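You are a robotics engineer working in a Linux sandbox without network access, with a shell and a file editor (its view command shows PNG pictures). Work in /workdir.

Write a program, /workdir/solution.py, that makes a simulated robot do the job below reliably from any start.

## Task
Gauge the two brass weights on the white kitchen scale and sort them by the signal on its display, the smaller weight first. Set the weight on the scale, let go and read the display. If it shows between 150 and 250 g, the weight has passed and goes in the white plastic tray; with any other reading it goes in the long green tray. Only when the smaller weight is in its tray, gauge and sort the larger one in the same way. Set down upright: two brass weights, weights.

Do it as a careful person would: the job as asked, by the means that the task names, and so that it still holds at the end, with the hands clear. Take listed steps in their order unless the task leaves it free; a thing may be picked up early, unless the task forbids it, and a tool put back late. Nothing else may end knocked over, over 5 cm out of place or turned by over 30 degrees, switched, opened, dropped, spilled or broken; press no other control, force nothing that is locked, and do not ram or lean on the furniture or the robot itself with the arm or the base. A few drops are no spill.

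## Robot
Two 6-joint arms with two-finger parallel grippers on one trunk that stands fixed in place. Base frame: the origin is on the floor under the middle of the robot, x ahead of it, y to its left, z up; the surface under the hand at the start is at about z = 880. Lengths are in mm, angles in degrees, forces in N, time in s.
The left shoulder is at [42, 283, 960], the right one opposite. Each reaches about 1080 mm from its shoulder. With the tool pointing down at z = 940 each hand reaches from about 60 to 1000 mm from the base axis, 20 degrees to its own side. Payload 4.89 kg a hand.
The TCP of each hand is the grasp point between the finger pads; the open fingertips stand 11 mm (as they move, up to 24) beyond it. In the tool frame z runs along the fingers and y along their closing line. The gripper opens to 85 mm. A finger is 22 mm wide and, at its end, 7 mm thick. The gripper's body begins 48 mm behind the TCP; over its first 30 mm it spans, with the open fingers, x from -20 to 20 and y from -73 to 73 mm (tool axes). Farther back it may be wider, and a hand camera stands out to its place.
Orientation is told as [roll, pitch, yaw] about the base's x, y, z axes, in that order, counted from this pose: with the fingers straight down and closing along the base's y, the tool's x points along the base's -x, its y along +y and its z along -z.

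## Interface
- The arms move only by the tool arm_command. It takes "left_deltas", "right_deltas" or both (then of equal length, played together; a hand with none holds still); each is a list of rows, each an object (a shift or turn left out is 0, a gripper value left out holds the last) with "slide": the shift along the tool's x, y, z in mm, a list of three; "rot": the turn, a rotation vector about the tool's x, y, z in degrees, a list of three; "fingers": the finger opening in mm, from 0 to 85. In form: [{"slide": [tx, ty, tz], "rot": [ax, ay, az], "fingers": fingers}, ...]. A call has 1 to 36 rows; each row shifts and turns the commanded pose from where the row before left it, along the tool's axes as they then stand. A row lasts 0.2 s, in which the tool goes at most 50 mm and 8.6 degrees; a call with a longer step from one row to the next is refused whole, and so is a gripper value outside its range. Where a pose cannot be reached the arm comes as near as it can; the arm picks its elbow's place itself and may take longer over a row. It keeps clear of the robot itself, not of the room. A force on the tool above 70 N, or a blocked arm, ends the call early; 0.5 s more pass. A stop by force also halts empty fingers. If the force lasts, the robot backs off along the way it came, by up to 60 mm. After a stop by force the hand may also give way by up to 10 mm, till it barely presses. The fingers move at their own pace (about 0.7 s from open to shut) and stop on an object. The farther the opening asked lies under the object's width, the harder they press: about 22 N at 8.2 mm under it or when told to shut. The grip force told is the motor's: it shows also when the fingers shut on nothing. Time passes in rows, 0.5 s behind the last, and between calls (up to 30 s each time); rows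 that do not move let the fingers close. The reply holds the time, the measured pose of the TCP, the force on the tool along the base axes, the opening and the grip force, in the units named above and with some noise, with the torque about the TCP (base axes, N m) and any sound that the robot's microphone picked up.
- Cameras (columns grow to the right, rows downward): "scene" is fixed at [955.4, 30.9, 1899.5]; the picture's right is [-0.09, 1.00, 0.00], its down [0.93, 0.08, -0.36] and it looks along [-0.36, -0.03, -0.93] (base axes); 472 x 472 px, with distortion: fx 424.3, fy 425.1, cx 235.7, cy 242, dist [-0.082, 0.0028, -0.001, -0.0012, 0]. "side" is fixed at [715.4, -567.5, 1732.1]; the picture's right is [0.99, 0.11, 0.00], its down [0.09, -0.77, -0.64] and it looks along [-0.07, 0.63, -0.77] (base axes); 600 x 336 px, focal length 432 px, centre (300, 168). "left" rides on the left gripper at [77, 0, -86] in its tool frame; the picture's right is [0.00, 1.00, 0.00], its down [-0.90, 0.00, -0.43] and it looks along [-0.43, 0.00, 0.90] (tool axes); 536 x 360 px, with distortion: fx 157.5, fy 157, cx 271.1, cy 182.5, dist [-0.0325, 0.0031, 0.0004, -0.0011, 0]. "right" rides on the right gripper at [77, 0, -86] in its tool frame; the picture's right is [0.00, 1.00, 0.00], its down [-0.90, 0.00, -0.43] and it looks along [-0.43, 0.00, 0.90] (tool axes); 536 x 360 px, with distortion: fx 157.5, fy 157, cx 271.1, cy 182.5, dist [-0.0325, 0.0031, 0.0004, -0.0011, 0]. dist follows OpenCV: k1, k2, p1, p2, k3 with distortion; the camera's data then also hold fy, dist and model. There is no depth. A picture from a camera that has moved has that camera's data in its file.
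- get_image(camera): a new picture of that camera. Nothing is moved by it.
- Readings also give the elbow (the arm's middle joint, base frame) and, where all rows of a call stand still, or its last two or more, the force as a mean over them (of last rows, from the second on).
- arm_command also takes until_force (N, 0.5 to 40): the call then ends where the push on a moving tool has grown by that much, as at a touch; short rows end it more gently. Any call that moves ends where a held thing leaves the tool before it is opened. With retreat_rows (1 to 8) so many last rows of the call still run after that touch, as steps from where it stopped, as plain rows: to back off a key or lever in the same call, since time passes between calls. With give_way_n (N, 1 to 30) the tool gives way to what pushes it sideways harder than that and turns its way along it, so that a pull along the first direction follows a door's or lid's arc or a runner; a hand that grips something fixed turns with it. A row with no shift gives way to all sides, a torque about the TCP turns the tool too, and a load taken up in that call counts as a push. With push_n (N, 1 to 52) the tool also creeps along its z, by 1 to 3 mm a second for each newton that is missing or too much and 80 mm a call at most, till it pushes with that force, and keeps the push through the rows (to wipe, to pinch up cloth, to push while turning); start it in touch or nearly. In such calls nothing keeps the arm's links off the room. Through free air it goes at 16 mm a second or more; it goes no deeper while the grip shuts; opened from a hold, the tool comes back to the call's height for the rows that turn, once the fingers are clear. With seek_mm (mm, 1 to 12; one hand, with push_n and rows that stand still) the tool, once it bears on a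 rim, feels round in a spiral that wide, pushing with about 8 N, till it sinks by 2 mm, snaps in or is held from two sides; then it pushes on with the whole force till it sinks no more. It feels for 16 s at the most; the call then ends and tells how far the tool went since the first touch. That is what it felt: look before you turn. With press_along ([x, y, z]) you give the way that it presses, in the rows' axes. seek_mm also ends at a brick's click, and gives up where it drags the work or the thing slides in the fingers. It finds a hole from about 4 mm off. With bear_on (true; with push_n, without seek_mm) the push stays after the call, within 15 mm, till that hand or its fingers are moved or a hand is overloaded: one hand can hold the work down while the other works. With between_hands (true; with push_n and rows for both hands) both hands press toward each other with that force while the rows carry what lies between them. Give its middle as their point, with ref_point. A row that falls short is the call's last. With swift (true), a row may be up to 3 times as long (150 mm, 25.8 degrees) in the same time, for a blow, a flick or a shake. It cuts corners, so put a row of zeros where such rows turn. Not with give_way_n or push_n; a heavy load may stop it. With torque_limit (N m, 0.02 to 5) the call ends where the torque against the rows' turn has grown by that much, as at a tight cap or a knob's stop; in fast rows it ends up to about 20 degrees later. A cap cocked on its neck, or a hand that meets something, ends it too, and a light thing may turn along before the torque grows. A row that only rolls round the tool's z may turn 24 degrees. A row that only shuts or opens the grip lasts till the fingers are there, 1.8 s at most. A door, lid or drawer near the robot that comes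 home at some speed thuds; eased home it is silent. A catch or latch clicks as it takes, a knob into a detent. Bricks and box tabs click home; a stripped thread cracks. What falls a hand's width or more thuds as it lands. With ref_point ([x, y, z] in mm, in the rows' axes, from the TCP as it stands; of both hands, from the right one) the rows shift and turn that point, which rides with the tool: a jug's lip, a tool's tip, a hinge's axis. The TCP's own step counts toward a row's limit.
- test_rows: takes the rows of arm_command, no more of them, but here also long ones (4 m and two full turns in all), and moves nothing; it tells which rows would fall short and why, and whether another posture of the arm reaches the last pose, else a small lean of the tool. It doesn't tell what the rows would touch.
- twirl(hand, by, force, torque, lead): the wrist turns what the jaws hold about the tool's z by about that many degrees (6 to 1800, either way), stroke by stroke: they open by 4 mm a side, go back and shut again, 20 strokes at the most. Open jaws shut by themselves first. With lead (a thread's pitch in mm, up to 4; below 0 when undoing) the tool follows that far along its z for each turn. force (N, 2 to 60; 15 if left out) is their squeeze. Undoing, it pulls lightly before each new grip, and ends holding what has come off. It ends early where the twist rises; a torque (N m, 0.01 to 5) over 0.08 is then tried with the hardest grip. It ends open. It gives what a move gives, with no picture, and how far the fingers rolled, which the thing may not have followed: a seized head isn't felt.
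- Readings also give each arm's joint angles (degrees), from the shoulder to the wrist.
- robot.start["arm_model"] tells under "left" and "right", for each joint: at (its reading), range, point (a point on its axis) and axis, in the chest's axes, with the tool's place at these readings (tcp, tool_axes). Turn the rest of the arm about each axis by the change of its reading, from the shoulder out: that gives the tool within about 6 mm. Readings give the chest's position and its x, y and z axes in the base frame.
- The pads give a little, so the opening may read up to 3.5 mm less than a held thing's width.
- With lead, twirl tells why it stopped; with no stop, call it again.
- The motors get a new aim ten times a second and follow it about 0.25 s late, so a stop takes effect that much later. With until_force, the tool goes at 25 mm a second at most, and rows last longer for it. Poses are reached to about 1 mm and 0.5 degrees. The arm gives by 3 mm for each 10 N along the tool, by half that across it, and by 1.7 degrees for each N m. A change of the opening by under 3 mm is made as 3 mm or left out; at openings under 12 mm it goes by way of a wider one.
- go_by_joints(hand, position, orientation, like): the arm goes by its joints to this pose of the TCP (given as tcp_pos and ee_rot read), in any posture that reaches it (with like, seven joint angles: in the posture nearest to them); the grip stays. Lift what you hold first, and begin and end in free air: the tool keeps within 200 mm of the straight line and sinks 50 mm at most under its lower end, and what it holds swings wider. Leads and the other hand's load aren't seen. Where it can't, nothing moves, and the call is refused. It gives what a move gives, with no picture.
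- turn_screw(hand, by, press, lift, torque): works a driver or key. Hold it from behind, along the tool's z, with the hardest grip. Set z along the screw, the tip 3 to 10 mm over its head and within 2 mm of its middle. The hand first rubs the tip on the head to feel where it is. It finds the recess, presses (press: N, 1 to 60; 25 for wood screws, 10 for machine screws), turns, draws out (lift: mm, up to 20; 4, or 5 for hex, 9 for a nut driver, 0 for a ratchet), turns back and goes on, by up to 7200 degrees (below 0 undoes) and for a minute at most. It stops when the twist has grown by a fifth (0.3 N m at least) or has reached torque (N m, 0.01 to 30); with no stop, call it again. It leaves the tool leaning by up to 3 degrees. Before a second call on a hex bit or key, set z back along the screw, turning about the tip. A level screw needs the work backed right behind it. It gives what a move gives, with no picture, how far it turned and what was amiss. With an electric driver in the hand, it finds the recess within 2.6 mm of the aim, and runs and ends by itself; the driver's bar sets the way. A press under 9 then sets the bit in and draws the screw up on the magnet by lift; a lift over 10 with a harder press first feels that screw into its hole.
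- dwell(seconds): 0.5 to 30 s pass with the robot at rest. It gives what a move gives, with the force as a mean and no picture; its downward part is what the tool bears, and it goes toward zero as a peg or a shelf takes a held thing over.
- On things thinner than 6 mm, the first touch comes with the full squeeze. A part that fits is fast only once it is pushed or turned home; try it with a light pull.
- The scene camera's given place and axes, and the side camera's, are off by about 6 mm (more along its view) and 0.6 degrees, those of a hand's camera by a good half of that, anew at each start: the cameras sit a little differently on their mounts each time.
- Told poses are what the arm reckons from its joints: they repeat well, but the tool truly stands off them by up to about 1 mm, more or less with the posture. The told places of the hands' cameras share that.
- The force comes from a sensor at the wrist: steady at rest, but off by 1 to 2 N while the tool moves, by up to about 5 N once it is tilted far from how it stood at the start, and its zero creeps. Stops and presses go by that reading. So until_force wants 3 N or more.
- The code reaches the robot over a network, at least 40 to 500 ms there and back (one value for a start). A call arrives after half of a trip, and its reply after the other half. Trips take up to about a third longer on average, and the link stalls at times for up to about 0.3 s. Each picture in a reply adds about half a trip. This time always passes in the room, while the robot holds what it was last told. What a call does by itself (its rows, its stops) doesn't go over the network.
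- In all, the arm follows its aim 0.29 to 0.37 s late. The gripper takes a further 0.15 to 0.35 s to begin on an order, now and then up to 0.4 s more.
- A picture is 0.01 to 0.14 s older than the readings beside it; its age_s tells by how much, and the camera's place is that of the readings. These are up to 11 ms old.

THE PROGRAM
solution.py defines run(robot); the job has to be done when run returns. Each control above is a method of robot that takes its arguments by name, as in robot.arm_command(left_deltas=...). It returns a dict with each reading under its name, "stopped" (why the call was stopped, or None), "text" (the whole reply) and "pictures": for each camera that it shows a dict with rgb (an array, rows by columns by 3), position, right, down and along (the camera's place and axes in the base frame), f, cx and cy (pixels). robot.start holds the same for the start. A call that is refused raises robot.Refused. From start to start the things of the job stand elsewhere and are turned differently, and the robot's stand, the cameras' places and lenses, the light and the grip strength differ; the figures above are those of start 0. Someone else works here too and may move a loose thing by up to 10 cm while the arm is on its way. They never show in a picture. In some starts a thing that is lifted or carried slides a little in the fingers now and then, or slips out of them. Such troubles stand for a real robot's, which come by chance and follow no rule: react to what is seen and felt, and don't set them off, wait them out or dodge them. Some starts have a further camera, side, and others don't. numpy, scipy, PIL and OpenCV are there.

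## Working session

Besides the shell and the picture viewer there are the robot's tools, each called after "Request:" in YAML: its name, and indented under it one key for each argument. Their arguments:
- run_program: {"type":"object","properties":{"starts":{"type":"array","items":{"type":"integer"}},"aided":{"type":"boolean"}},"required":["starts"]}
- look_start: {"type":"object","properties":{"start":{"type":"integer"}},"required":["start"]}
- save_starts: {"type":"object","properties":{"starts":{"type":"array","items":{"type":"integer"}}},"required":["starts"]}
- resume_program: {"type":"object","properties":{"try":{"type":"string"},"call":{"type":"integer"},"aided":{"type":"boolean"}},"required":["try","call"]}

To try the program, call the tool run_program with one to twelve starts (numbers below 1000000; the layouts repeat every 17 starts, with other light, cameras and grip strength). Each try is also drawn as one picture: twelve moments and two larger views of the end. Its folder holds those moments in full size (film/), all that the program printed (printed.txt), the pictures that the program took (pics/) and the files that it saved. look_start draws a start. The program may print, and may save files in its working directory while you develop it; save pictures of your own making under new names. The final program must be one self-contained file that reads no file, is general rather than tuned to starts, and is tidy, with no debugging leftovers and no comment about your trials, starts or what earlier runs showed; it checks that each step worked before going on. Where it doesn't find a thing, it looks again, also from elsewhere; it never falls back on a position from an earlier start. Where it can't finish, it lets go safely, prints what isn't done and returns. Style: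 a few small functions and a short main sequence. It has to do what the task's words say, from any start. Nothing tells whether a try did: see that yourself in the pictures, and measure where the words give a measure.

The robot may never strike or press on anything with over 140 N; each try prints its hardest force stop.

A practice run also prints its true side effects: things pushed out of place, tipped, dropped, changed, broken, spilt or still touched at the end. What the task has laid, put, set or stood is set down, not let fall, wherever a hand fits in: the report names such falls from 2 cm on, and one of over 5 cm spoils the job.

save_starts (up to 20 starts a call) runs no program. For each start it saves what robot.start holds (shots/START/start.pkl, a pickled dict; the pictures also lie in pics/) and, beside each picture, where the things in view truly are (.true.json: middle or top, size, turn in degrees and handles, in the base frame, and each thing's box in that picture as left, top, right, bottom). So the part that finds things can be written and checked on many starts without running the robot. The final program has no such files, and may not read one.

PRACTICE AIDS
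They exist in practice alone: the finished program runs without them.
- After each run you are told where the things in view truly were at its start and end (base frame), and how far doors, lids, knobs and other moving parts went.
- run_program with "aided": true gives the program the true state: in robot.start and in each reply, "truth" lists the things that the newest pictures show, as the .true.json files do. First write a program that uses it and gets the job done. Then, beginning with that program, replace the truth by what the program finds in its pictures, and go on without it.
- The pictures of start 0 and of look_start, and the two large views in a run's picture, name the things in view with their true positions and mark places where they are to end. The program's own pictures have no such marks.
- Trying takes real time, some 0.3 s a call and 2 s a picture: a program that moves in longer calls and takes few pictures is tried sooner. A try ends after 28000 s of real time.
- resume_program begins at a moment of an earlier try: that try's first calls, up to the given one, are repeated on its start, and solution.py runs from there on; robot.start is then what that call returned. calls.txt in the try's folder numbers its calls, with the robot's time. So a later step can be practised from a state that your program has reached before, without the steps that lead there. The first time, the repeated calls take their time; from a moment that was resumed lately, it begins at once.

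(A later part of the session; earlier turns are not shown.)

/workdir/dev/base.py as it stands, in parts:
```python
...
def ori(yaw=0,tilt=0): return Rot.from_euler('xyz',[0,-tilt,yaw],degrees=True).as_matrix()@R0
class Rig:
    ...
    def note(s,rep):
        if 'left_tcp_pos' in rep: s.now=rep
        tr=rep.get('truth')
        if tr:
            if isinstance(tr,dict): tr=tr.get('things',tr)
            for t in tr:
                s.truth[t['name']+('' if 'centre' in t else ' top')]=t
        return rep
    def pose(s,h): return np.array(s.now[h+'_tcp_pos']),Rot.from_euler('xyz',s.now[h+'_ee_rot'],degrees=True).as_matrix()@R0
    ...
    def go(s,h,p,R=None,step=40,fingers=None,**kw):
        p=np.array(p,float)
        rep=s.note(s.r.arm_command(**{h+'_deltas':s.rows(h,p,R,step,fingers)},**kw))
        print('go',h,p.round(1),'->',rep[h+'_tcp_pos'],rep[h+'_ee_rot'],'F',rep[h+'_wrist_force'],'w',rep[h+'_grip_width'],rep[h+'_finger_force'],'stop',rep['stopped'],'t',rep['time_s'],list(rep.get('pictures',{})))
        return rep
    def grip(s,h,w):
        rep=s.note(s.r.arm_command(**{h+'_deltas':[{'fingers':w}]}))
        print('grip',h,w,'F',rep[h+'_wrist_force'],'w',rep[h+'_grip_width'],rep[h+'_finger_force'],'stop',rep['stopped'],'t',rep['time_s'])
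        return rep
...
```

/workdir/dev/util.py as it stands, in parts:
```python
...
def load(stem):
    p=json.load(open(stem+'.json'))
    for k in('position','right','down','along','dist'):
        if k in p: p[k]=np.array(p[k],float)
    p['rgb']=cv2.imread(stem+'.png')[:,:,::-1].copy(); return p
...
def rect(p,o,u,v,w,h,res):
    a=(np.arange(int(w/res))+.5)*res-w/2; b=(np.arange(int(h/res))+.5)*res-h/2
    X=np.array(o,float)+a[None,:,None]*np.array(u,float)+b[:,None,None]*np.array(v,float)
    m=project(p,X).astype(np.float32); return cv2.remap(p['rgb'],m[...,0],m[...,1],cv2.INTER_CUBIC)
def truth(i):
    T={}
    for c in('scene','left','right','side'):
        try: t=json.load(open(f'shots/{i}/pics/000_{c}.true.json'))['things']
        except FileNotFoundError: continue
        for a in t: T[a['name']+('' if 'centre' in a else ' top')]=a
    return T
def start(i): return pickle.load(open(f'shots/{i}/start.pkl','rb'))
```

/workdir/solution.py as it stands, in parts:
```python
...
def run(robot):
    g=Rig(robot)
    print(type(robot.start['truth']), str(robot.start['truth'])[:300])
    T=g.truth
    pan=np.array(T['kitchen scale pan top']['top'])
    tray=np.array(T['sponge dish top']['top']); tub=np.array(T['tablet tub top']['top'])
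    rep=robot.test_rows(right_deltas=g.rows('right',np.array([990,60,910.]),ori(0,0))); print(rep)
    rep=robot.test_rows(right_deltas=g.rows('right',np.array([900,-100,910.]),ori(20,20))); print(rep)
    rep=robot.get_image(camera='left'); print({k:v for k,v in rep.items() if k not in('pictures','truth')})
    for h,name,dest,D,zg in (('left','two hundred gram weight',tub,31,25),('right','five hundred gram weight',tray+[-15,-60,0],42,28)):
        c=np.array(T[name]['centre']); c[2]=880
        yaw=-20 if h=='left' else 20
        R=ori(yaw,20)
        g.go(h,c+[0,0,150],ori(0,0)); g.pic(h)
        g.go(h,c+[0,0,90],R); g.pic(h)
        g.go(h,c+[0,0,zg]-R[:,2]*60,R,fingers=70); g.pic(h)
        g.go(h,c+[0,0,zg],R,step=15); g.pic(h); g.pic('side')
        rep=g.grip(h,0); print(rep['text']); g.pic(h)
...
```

View /workdir/dev/m1.png

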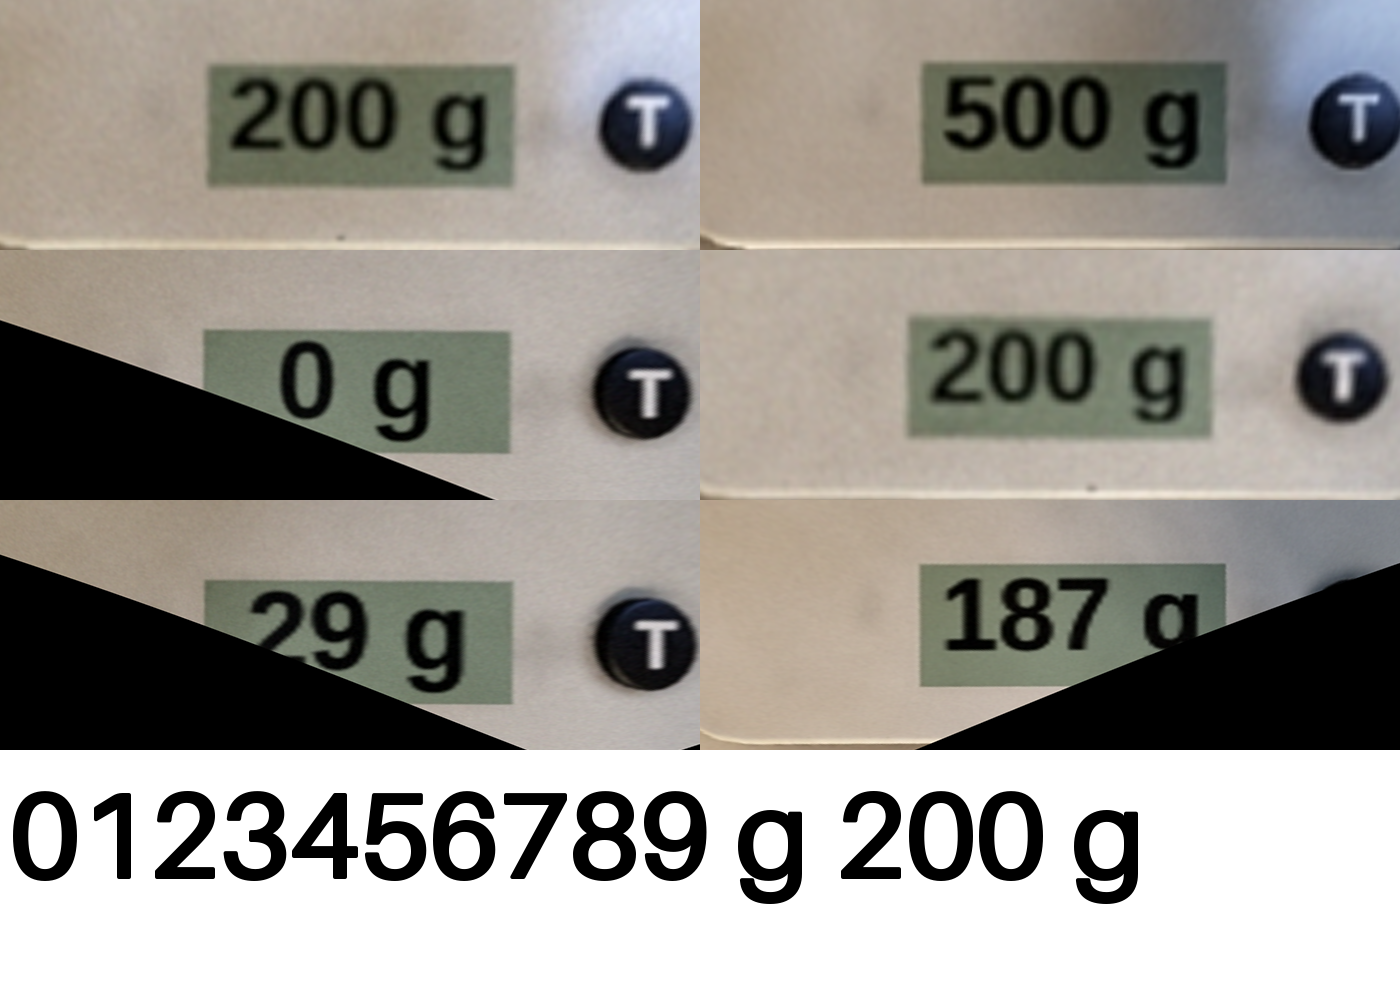

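View /workdir/dev/m2.png

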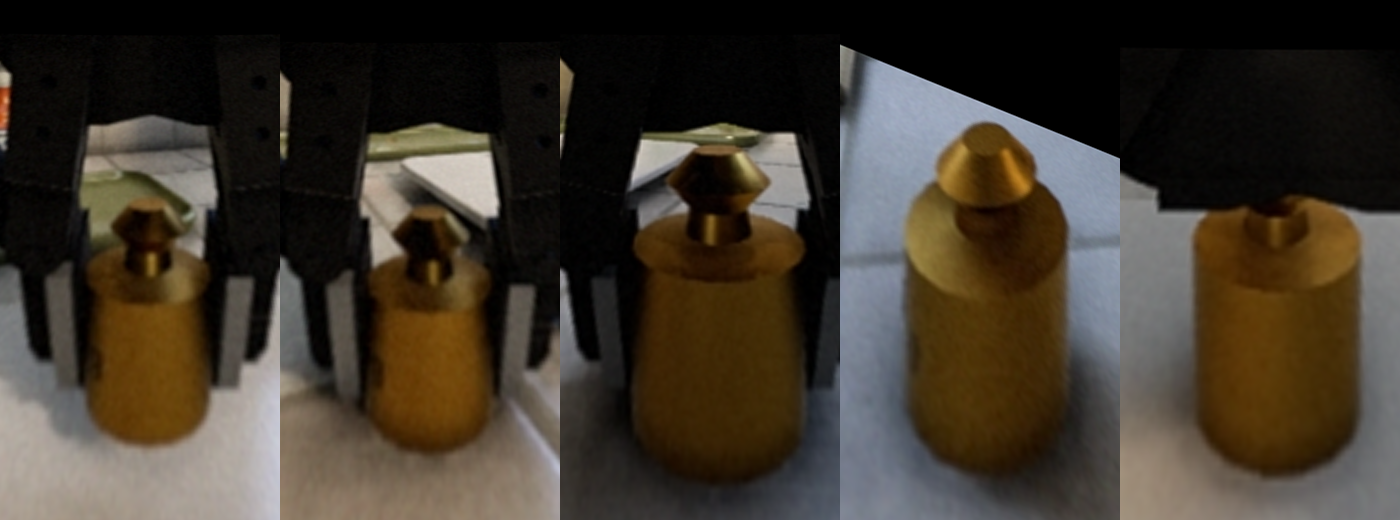

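Request:
save_starts:
  starts: [17,18,19,20,21,22,23,24,25,26,27,28,29,30,31,32,33,34,35,36]

```text
shots/17: start.pkl, pics/000_scene.true.json, pics/000_right.true.json, pics/000_left.true.json, pics/000_side.true.json
shots/18: start.pkl, pics/000_scene.true.json, pics/000_right.true.json, pics/000_left.true.json, pics/000_side.true.json
shots/19: start.pkl, pics/000_scene.true.json, pics/000_right.true.json, pics/000_left.true.json, pics/000_side.true.json
shots/20: start.pkl, pics/000_scene.true.json, pics/000_right.true.json, pics/000_left.true.json, pics/000_side.true.json
shots/21: start.pkl, pics/000_scene.true.json, pics/000_right.true.json, pics/000_left.true.json, pics/000_side.true.json
shots/22: start.pkl, pics/000_scene.true.json, pics/000_right.true.json, pics/000_left.true.json, pics/000_side.true.json
shots/23: start.pkl, pics/000_scene.true.json, pics/000_right.true.json, pics/000_left.true.json, pics/000_side.true.json
shots/24: start.pkl, pics/000_scene.true.json, pics/000_right.true.json, pics/000_left.true.json, pics/000_side.true.json
shots/25: start.pkl, pics/000_scene.true.json, pics/000_right.true.json, pics/000_left.true.json, pics/000_side.true.json
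shots/26: start.pkl, pics/000_scene.true.json, pics/000_right.true.json, pics/000_left.true.json, pics/000_side.true.json
shots/27: start.pkl, pics/000_scene.true.json, pics/000_right.true.json, pics/000_left.true.json, pics/000_side.true.json
shots/28: start.pkl, pics/000_scene.true.json, pics/000_right.true.json, pics/000_left.true.json, pics/000_side.true.json
shots/29: start.pkl, pics/000_scene.true.json, pics/000_right.true.json, pics/000_left.true.json, pics/000_side.true.json
shots/30: start.pkl, pics/000_scene.true.json, pics/000_right.true.json, pics/000_left.true.json, pics/000_side.true.json
shots/31: start.pkl, pics/000_scene.true.json, pics/000_right.true.json, pics/000_left.true.json, pics/000_side.true.json
shots/32: start.pkl, pics/000_scene.true.json, pics/000_right.true.json, pics/000_left.true.json, pics/000_side.true.json
shots/33: start.pkl, pics/000_scene.true.json, pics/000_right.true.json, pics/000_left.true.json, pics/000_side.true.json
shots/34: start.pkl, pics/000_scene.true.json, pics/000_right.true.json, pics/000_left.true.json, pics/000_side.true.json
shots/35: start.pkl, pics/000_scene.true.json, pics/000_right.true.json, pics/000_left.true.json, pics/000_side.true.json
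shots/36: start.pkl, pics/000_scene.true.json, pics/000_right.true.json, pics/000_left.true.json, pics/000_side.true.json
```

Request:
save_starts:
  starts: [37,38,39,40,41,42,43,44,45,46,47,48,49,50,51,52,53,54,55,56]

```text
shots/37: start.pkl, pics/000_scene.true.json, pics/000_right.true.json, pics/000_left.true.json, pics/000_side.true.json
shots/38: start.pkl, pics/000_scene.true.json, pics/000_right.true.json, pics/000_left.true.json, pics/000_side.true.json
shots/39: start.pkl, pics/000_scene.true.json, pics/000_right.true.json, pics/000_left.true.json, pics/000_side.true.json
shots/40: start.pkl, pics/000_scene.true.json, pics/000_right.true.json, pics/000_left.true.json, pics/000_side.true.json
shots/41: start.pkl, pics/000_scene.true.json, pics/000_right.true.json, pics/000_left.true.json, pics/000_side.true.json
shots/42: start.pkl, pics/000_scene.true.json, pics/000_right.true.json, pics/000_left.true.json, pics/000_side.true.json
shots/43: start.pkl, pics/000_scene.true.json, pics/000_right.true.json, pics/000_left.true.json, pics/000_side.true.json
shots/44: start.pkl, pics/000_scene.true.json, pics/000_right.true.json, pics/000_left.true.json, pics/000_side.true.json
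shots/45: start.pkl, pics/000_scene.true.json, pics/000_right.true.json, pics/000_left.true.json, pics/000_side.true.json
shots/46: start.pkl, pics/000_scene.true.json, pics/000_right.true.json, pics/000_left.true.json, pics/000_side.true.json
shots/47: start.pkl, pics/000_scene.true.json, pics/000_right.true.json, pics/000_left.true.json, pics/000_side.true.json
shots/48: start.pkl, pics/000_scene.true.json, pics/000_right.true.json, pics/000_left.true.json, pics/000_side.true.json
shots/49: start.pkl, pics/000_scene.true.json, pics/000_right.true.json, pics/000_left.true.json, pics/000_side.true.json
shots/50: start.pkl, pics/000_scene.true.json, pics/000_right.true.json, pics/000_left.true.json, pics/000_side.true.json
shots/51: start.pkl, pics/000_scene.true.json, pics/000_right.true.json, pics/000_left.true.json, pics/000_side.true.json
shots/52: start.pkl, pics/000_scene.true.json, pics/000_right.true.json, pics/000_left.true.json, pics/000_side.true.json
shots/53: start.pkl, pics/000_scene.true.json, pics/000_right.true.json, pics/000_left.true.json, pics/000_side.true.json
shots/54: start.pkl, pics/000_scene.true.json, pics/000_right.true.json, pics/000_left.true.json, pics/000_side.true.json
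shots/55: start.pkl, pics/000_scene.true.json, pics/000_right.true.json, pics/000_left.true.json, pics/000_side.true.json
shots/56: start.pkl, pics/000_scene.true.json, pics/000_right.true.json, pics/000_left.true.json, pics/000_side.true.json
```

Request:
save_starts:
  starts: [57,58,59,60,61,62,63,64,65,66,67,68,69,70,71,72,73,74,75,76]

```text
shots/57: start.pkl, pics/000_scene.true.json, pics/000_right.true.json, pics/000_left.true.json, pics/000_side.true.json
shots/58: start.pkl, pics/000_scene.true.json, pics/000_right.true.json, pics/000_left.true.json, pics/000_side.true.json
shots/59: start.pkl, pics/000_scene.true.json, pics/000_right.true.json, pics/000_left.true.json, pics/000_side.true.json
shots/60: start.pkl, pics/000_scene.true.json, pics/000_right.true.json, pics/000_left.true.json, pics/000_side.true.json
shots/61: start.pkl, pics/000_scene.true.json, pics/000_right.true.json, pics/000_left.true.json, pics/000_side.true.json
shots/62: start.pkl, pics/000_scene.true.json, pics/000_right.true.json, pics/000_left.true.json, pics/000_side.true.json
shots/63: start.pkl, pics/000_scene.true.json, pics/000_right.true.json, pics/000_left.true.json, pics/000_side.true.json
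shots/64: start.pkl, pics/000_scene.true.json, pics/000_right.true.json, pics/000_left.true.json, pics/000_side.true.json
shots/65: start.pkl, pics/000_scene.true.json, pics/000_right.true.json, pics/000_left.true.json, pics/000_side.true.json
shots/66: start.pkl, pics/000_scene.true.json, pics/000_right.true.json, pics/000_left.true.json, pics/000_side.true.json
shots/67: start.pkl, pics/000_scene.true.json, pics/000_right.true.json, pics/000_left.true.json, pics/000_side.true.json
shots/68: start.pkl, pics/000_scene.true.json, pics/000_right.true.json, pics/000_left.true.json, pics/000_side.true.json
shots/69: start.pkl, pics/000_scene.true.json, pics/000_right.true.json, pics/000_left.true.json, pics/000_side.true.json
shots/70: start.pkl, pics/000_scene.true.json, pics/000_right.true.json, pics/000_left.true.json, pics/000_side.true.json
shots/71: start.pkl, pics/000_scene.true.json, pics/000_right.true.json, pics/000_left.true.json, pics/000_side.true.json
shots/72: start.pkl, pics/000_scene.true.json, pics/000_right.true.json, pics/000_left.true.json, pics/000_side.true.json
shots/73: start.pkl, pics/000_scene.true.json, pics/000_right.true.json, pics/000_left.true.json, pics/000_side.true.json
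shots/74: start.pkl, pics/000_scene.true.json, pics/000_right.true.json, pics/000_left.true.json, pics/000_side.true.json
shots/75: start.pkl, pics/000_scene.true.json, pics/000_right.true.json, pics/000_left.true.json, pics/000_side.true.json
shots/76: start.pkl, pics/000_scene.true.json, pics/000_right.true.json, pics/000_left.true.json, pics/000_side.true.json
```

```bash
cd /workdir; ls shots | wc -l; python3 - <<'E'
import sys; sys.path.insert(0,'dev')
from util import *
for i in (0,17,34,51,68,4,21,38,55,72,15,32,49,66):
    s=start(i);T=truth(i);p=s['pictures']['scene']
    print(i,p['position'],p['f'],T['two hundred gram weight']['centre'],T['five hundred gram weight']['centre'],T['tablet tub top']['top'],s['left_tcp_pos'],s['pictures']['left']['f'],list(s['pictures']))
names={}
for i in range(77):
    for k,v in truth(i).items(): names.setdefault(k,[]).append((i,v.get('centre',v.get('top')),v.get('size')))
for k,v in names.items(): print(k,len(v),v[0])
ims=[]
for i in range(17,77,2):
    s=start(i);T=truth(i);t=T['tablet tub top'];a=np.radians(t['yaw'])
    im=rect(s['pictures']['scene'],t['top'][:2]+[920],[np.cos(a),np.sin(a),0],[np.sin(a),-np.cos(a),0],280,220,1).copy()
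    cv2.putText(im,str(i),(5,16),0,0.5,(255,255,0),1);ims.append(im)
cv2.imwrite('dev/m1.png',np.vstack([np.hstack(ims[k:k+5]) for k in range(0,30,5)])[:,:,::-1])
E
```

```text
77
0 [ 955.4   30.9 1899.5] 424.3 [576.0, 70.0, 903.0] [545.0, -237.0, 911.0] [737.0, 233.0, 884.0] [514.4, 223.2, 1197.0] 157.5 ['scene', 'right', 'left', 'side']
17 [ 958.1   94.7 1900.6] 435.0 [576.0, 70.0, 903.0] [545.0, -237.0, 911.0] [737.0, 233.0, 884.0] [514.4, 223.0, 1210.8] 157.5 ['scene', 'right', 'left', 'side']
34 [ 873.9  -21.  1928.5] 425.0 [576.0, 70.0, 903.0] [545.0, -237.0, 911.0] [737.0, 233.0, 884.0] [552.4, 257.8, 1148.0] 157.5 ['scene', 'right', 'left', 'side']
51 [ 779.7  195.  1933.3] 467.2 [576.0, 70.0, 903.0] [545.0, -237.0, 911.0] [737.0, 233.0, 884.0] [534.0, 171.6, 1152.5] 157.5 ['scene', 'right', 'left', 'side']
68 [ 858.2   38.5 1932.1] 422.5 [576.0, 70.0, 903.0] [545.0, -237.0, 911.0] [737.0, 233.0, 884.0] [562.0, 247.1, 1184.1] 157.5 ['scene', 'right', 'left', 'side']
4 [ 710.1 -438.  2248.9] 583.4 [539.0, -53.0, 903.0] [520.0, -423.0, 911.0] [569.0, 140.0, 884.0] [385.5, 41.3, 1224.4] 157.5 ['scene', 'right', 'left', 'side']
21 [ 663.  -170.3 1938.1] 417.7 [539.0, -53.0, 903.0] [520.0, -423.0, 911.0] [569.0, 140.0, 884.0] [469.6, 65.1, 1151.9] 157.5 ['scene', 'right', 'left', 'side']
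38 [ 614.9   39.6 1940.3] 442.6 [539.0, -53.0, 903.0] [520.0, -423.0, 911.0] [569.0, 140.0, 884.0] [467.2, 79.2, 1165.8] 157.5 ['scene', 'right', 'left', 'side']
55 [ 638.2 -206.1 1943.6] 349.9 [539.0, -53.0, 903.0] [520.0, -423.0, 911.0] [569.0, 140.0, 884.0] [552.1, 97.2, 1129.9] 157.5 ['scene', 'right', 'left', 'side']
72 [ 730.7    5.4 1938.4] 462.1 [539.0, -53.0, 903.0] [520.0, -423.0, 911.0] [569.0, 140.0, 884.0] [553.3, 87.6, 1123.0] 157.5 ['scene', 'right', 'left', 'side']
15 [ 454.3  -70.9 1905.1] 458.3 [605.0, -1.0, 903.0] [570.0, -398.0, 911.0] [734.0, 23.0, 884.0] [550.6, 105.0, 1135.2] 157.5 ['scene', 'right', 'left', 'side']
32 [ 836.6   77.8 1886.4] 428.6 [605.0, -1.0, 903.0] [570.0, -398.0, 911.0] [734.0, 23.0, 884.0] [463.4, 102.2, 1172.4] 157.5 ['scene', 'right', 'left', 'side']
49 [ 823.8 -158.1 1915.2] 416.1 [605.0, -1.0, 903.0] [570.0, -398.0, 911.0] [734.0, 23.0, 884.0] [468.5, 69.1, 1191.2] 157.5 ['scene', 'right', 'left', 'side']
66 [ 897.4 -129.6 1905.3] 432.3 [605.0, -1.0, 903.0] [570.0, -398.0, 911.0] [734.0, 23.0, 884.0] [541.1, 146.2, 1118.1] 157.5 ['scene', 'right', 'left', 'side']
two hundred gram weight 77 (0, [576.0, 70.0, 903.0], [31.0, 31.0, 45.0])
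kitchen scale pan top 77 (0, [688.0, -66.0, 898.0], [146.0, 140.0])
tablet tub top 77 (0, [737.0, 233.0, 884.0], [194.0, 134.0])
five hundred gram weight 77 (0, [545.0, -237.0, 911.0], [42.0, 42.0, 61.0])
sponge dish top 77 (0, [925.0, -26.0, 884.0], [292.0, 142.0])
kitchen scale tare button 77 (0, [584.0, -121.0, 899.0], None)
kitchen scale 76 (0, [670.0, -66.0, 889.0], [170.0, 220.0, 18.0])
tablet tub 73 (0, [737.0, 233.0, 900.0], [200.0, 140.0, 40.0])
sponge dish 5 (4, [875.0, -183.0, 887.0], [300.0, 150.0, 14.0])
tasting spoon 13 (5, [920.0, 273.0, 1027.0], [11.0, 36.0, 280.0])
pastry spatula 7 (5, [945.0, 223.0, 1022.0], [11.0, 35.0, 270.0])
dishwasher power button 24 (6, [426.0, 276.0, 795.0], None)
dishwasher start button 8 (12, [476.0, -34.0, 795.0], None)
sink plug 3 (21, [590.0, -835.0, 900.0], [80.0, 80.0, 24.0])
serving spoon 4 (37, [1014.0, 350.0, 1043.0], [11.0, 52.0, 320.0])
utensil crock 1 (56, [955.0, 260.0, 962.0], [106.0, 106.0, 165.0])
slotted spoon 1 (56, [992.0, 247.0, 1037.0], [11.0, 52.0, 300.0])
tap spout 1 (72, [884.0, -761.0, 984.0], None)
```

View /workdir/dev/m1.png

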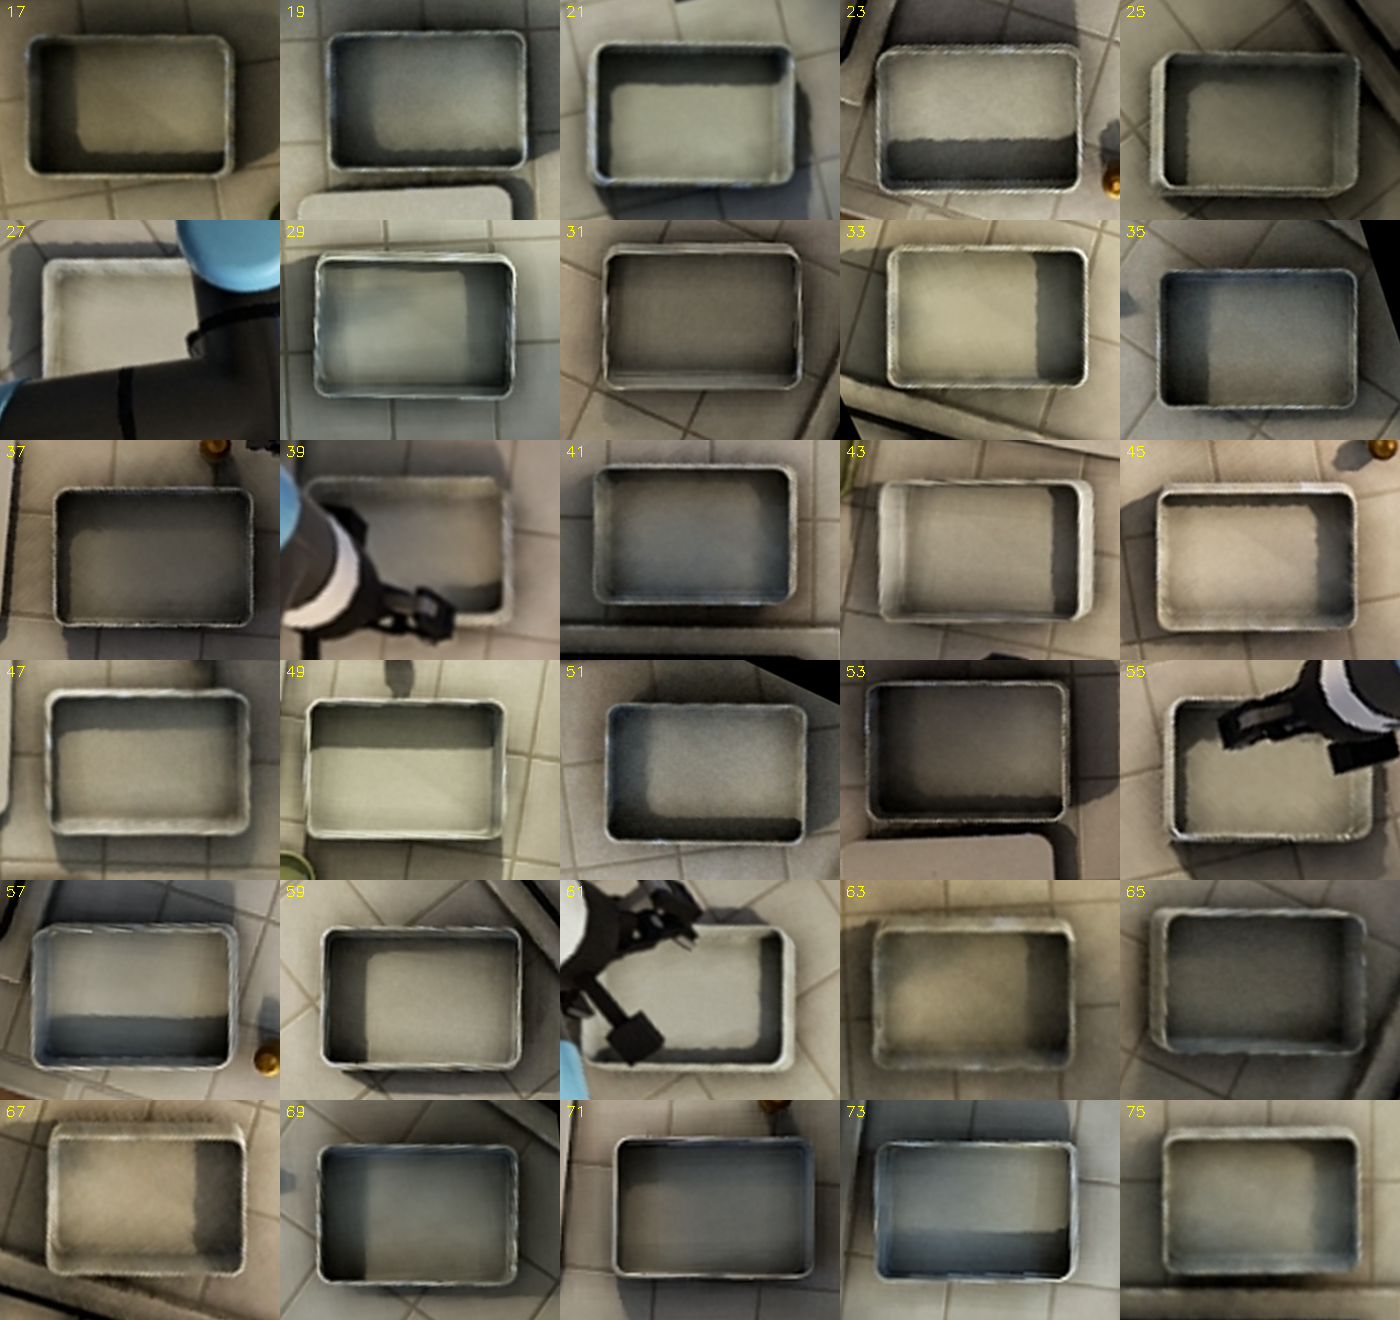

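```bash
cd /workdir; cat dev/base.py > solution.py; cat >> solution.py <<'E'
BASE={'left':np.array([60,420.]),'right':np.array([60,-420.])}
PARK={'left':[380,400,1150],'right':[380,-400,1150]}
def radial(h,p): d=np.array(p[:2])-BASE[h]; return np.degrees(np.arctan2(d[1],d[0]))
def dist(h,p): return np.linalg.norm(np.array(p[:2])-BASE[h])
def run(robot):
    g=Rig(robot); T=g.truth; log=[]; last={}
    def pic(c,tag):
        p=g.pic(c)
        for k,v in T.items():
            cur=v.get('centre',v.get('top'))
            if k in last and np.linalg.norm(np.subtract(cur,last[k]))>4 and 'weight' not in k: print('MOVED',k,last[k],cur,v.get('yaw'),tag)
            last[k]=cur
        log.append(dict(tag=tag,cam=c,pic=p,truth=pickle.loads(pickle.dumps(T)),now={k:v for k,v in g.now.items() if k not in('pictures','truth','text')}))
        return p
    def spot(target,h):
        if target=='scale': return np.array(T['kitchen scale pan top']['top'])
        if target=='tub': return np.array(T['tablet tub top']['top'])
        t=T['sponge dish top']; a=np.radians(t['yaw']); u=np.array([np.cos(a),np.sin(a),0]); v=np.array([-u[1],u[0],0])
        return min((np.array(t['top'])+s*u+q*v for s in(-70,0,70) for q in (-12,0,12)),key=lambda p:dist(h,p))
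    def foot(name):
        c=np.array(T[name]['centre']); c[2]=T[name]['foot_top_z'][0]; return c
    try:
        for h in PARK: g.go(h,PARK[h],ori(),step=45)
        pic('scene','survey')
        active=None
        for name,dest,D,zg in (('two hundred gram weight','tub',31,25),('five hundred gram weight','tray',42,28)):
          for target in('scale',dest):
            for attempt in range(3):
                c=foot(name)
                if T[name]['tilt']>20: print('LYING',T[name]); pic('scene','lying'); return
                h=min(PARK,key=lambda h:max(dist(h,c),dist(h,spot(target,h))))
                tilt=float(np.clip((max(dist(h,c),dist(h,spot(target,h)))-840)/4.2,0,28))
                if active and active!=h:
                    p=g.pose(active)[0]; g.go(active,[p[0],p[1],1030]); g.go(active,PARK[active],ori(),step=45)
                active=h
                for k in range(3):
                    c=foot(name); g.go(h,c+[0,0,130],ori(radial(h,c),tilt),fingers=85); pic(h,'hover1 '+name)
                    if np.linalg.norm(foot(name)-c)<5:
                        g.go(h,c+[0,0,D*1.45+28],ori(radial(h,c),tilt),fingers=D+30); pic(h,'hover2 '+name)
                        if np.linalg.norm(foot(name)-c)<5: break
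                    print('MOVED',name,c,foot(name))
                g.go(h,c+[0,0,zg],None,step=12); pic(h,'around '+name)
                if np.linalg.norm(foot(name)-c)>5: print('MOVED late',name,c,foot(name))
                g.grip(h,0); pic(h,'gripped '+name)
                zc=880+zg+(55 if target=='tub' else 38)
                g.go(h,[c[0],c[1],zc],None,step=15); pic(h,'lifted '+name)
                def held(tag):
                    p,R=g.pose(h); print('  held',tag,(np.array(T[name]['centre'])-p).round(1),T[name]['tilt'],g.now[h+'_grip_width'])
                    return g.now[h+'_grip_width']>D-6
                ok=held('lift')
                for k in range(3):
                    if not ok: break
                    s=spot(target,h); rep=g.go(h,[s[0],s[1],zc],ori(radial(h,s),tilt),step=25); pic(h,'over '+target); pic('scene','over '+target)
                    ok=held('carry')
                    if np.linalg.norm(spot(target,h)-s)<5: break
                if ok:
                    g.go(h,s+[0,0,zg+14],None,step=12); pic(h,'low '+target); ok=held('low')
                if ok:
                    g.go(h,s+[0,0,zg-8],None,step=1.5,until_force=3+D/31); ok=held('down')
                    g.grip(h,D+26); pic(h,'released '+target)
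                else: print('SLIPPED',rep['text'][:300]); robot.dwell(seconds=1.5)
                p=g.pose(h)[0]; g.go(h,[p[0],p[1],p[2]+70],None,fingers=D+30); pic(h,'placed '+target); print('  now',T[name])
                if not ok: pic('scene','slipped'); print('  now',T[name]); continue
                if target=='scale':
                    g.go(h,s+[-15,0,90],ori(0,0 if dist(h,s)<860 else 12),fingers=85); pic(h,'read '+name)
                break
        p=g.pose(active)[0]; g.go(active,[p[0]-60,p[1],1030]); g.go(active,PARK[active],ori(),step=45); pic('scene','end')
    finally:
        pickle.dump(log,open('log.pkl','wb'))
E
```

```text
(no output)
```

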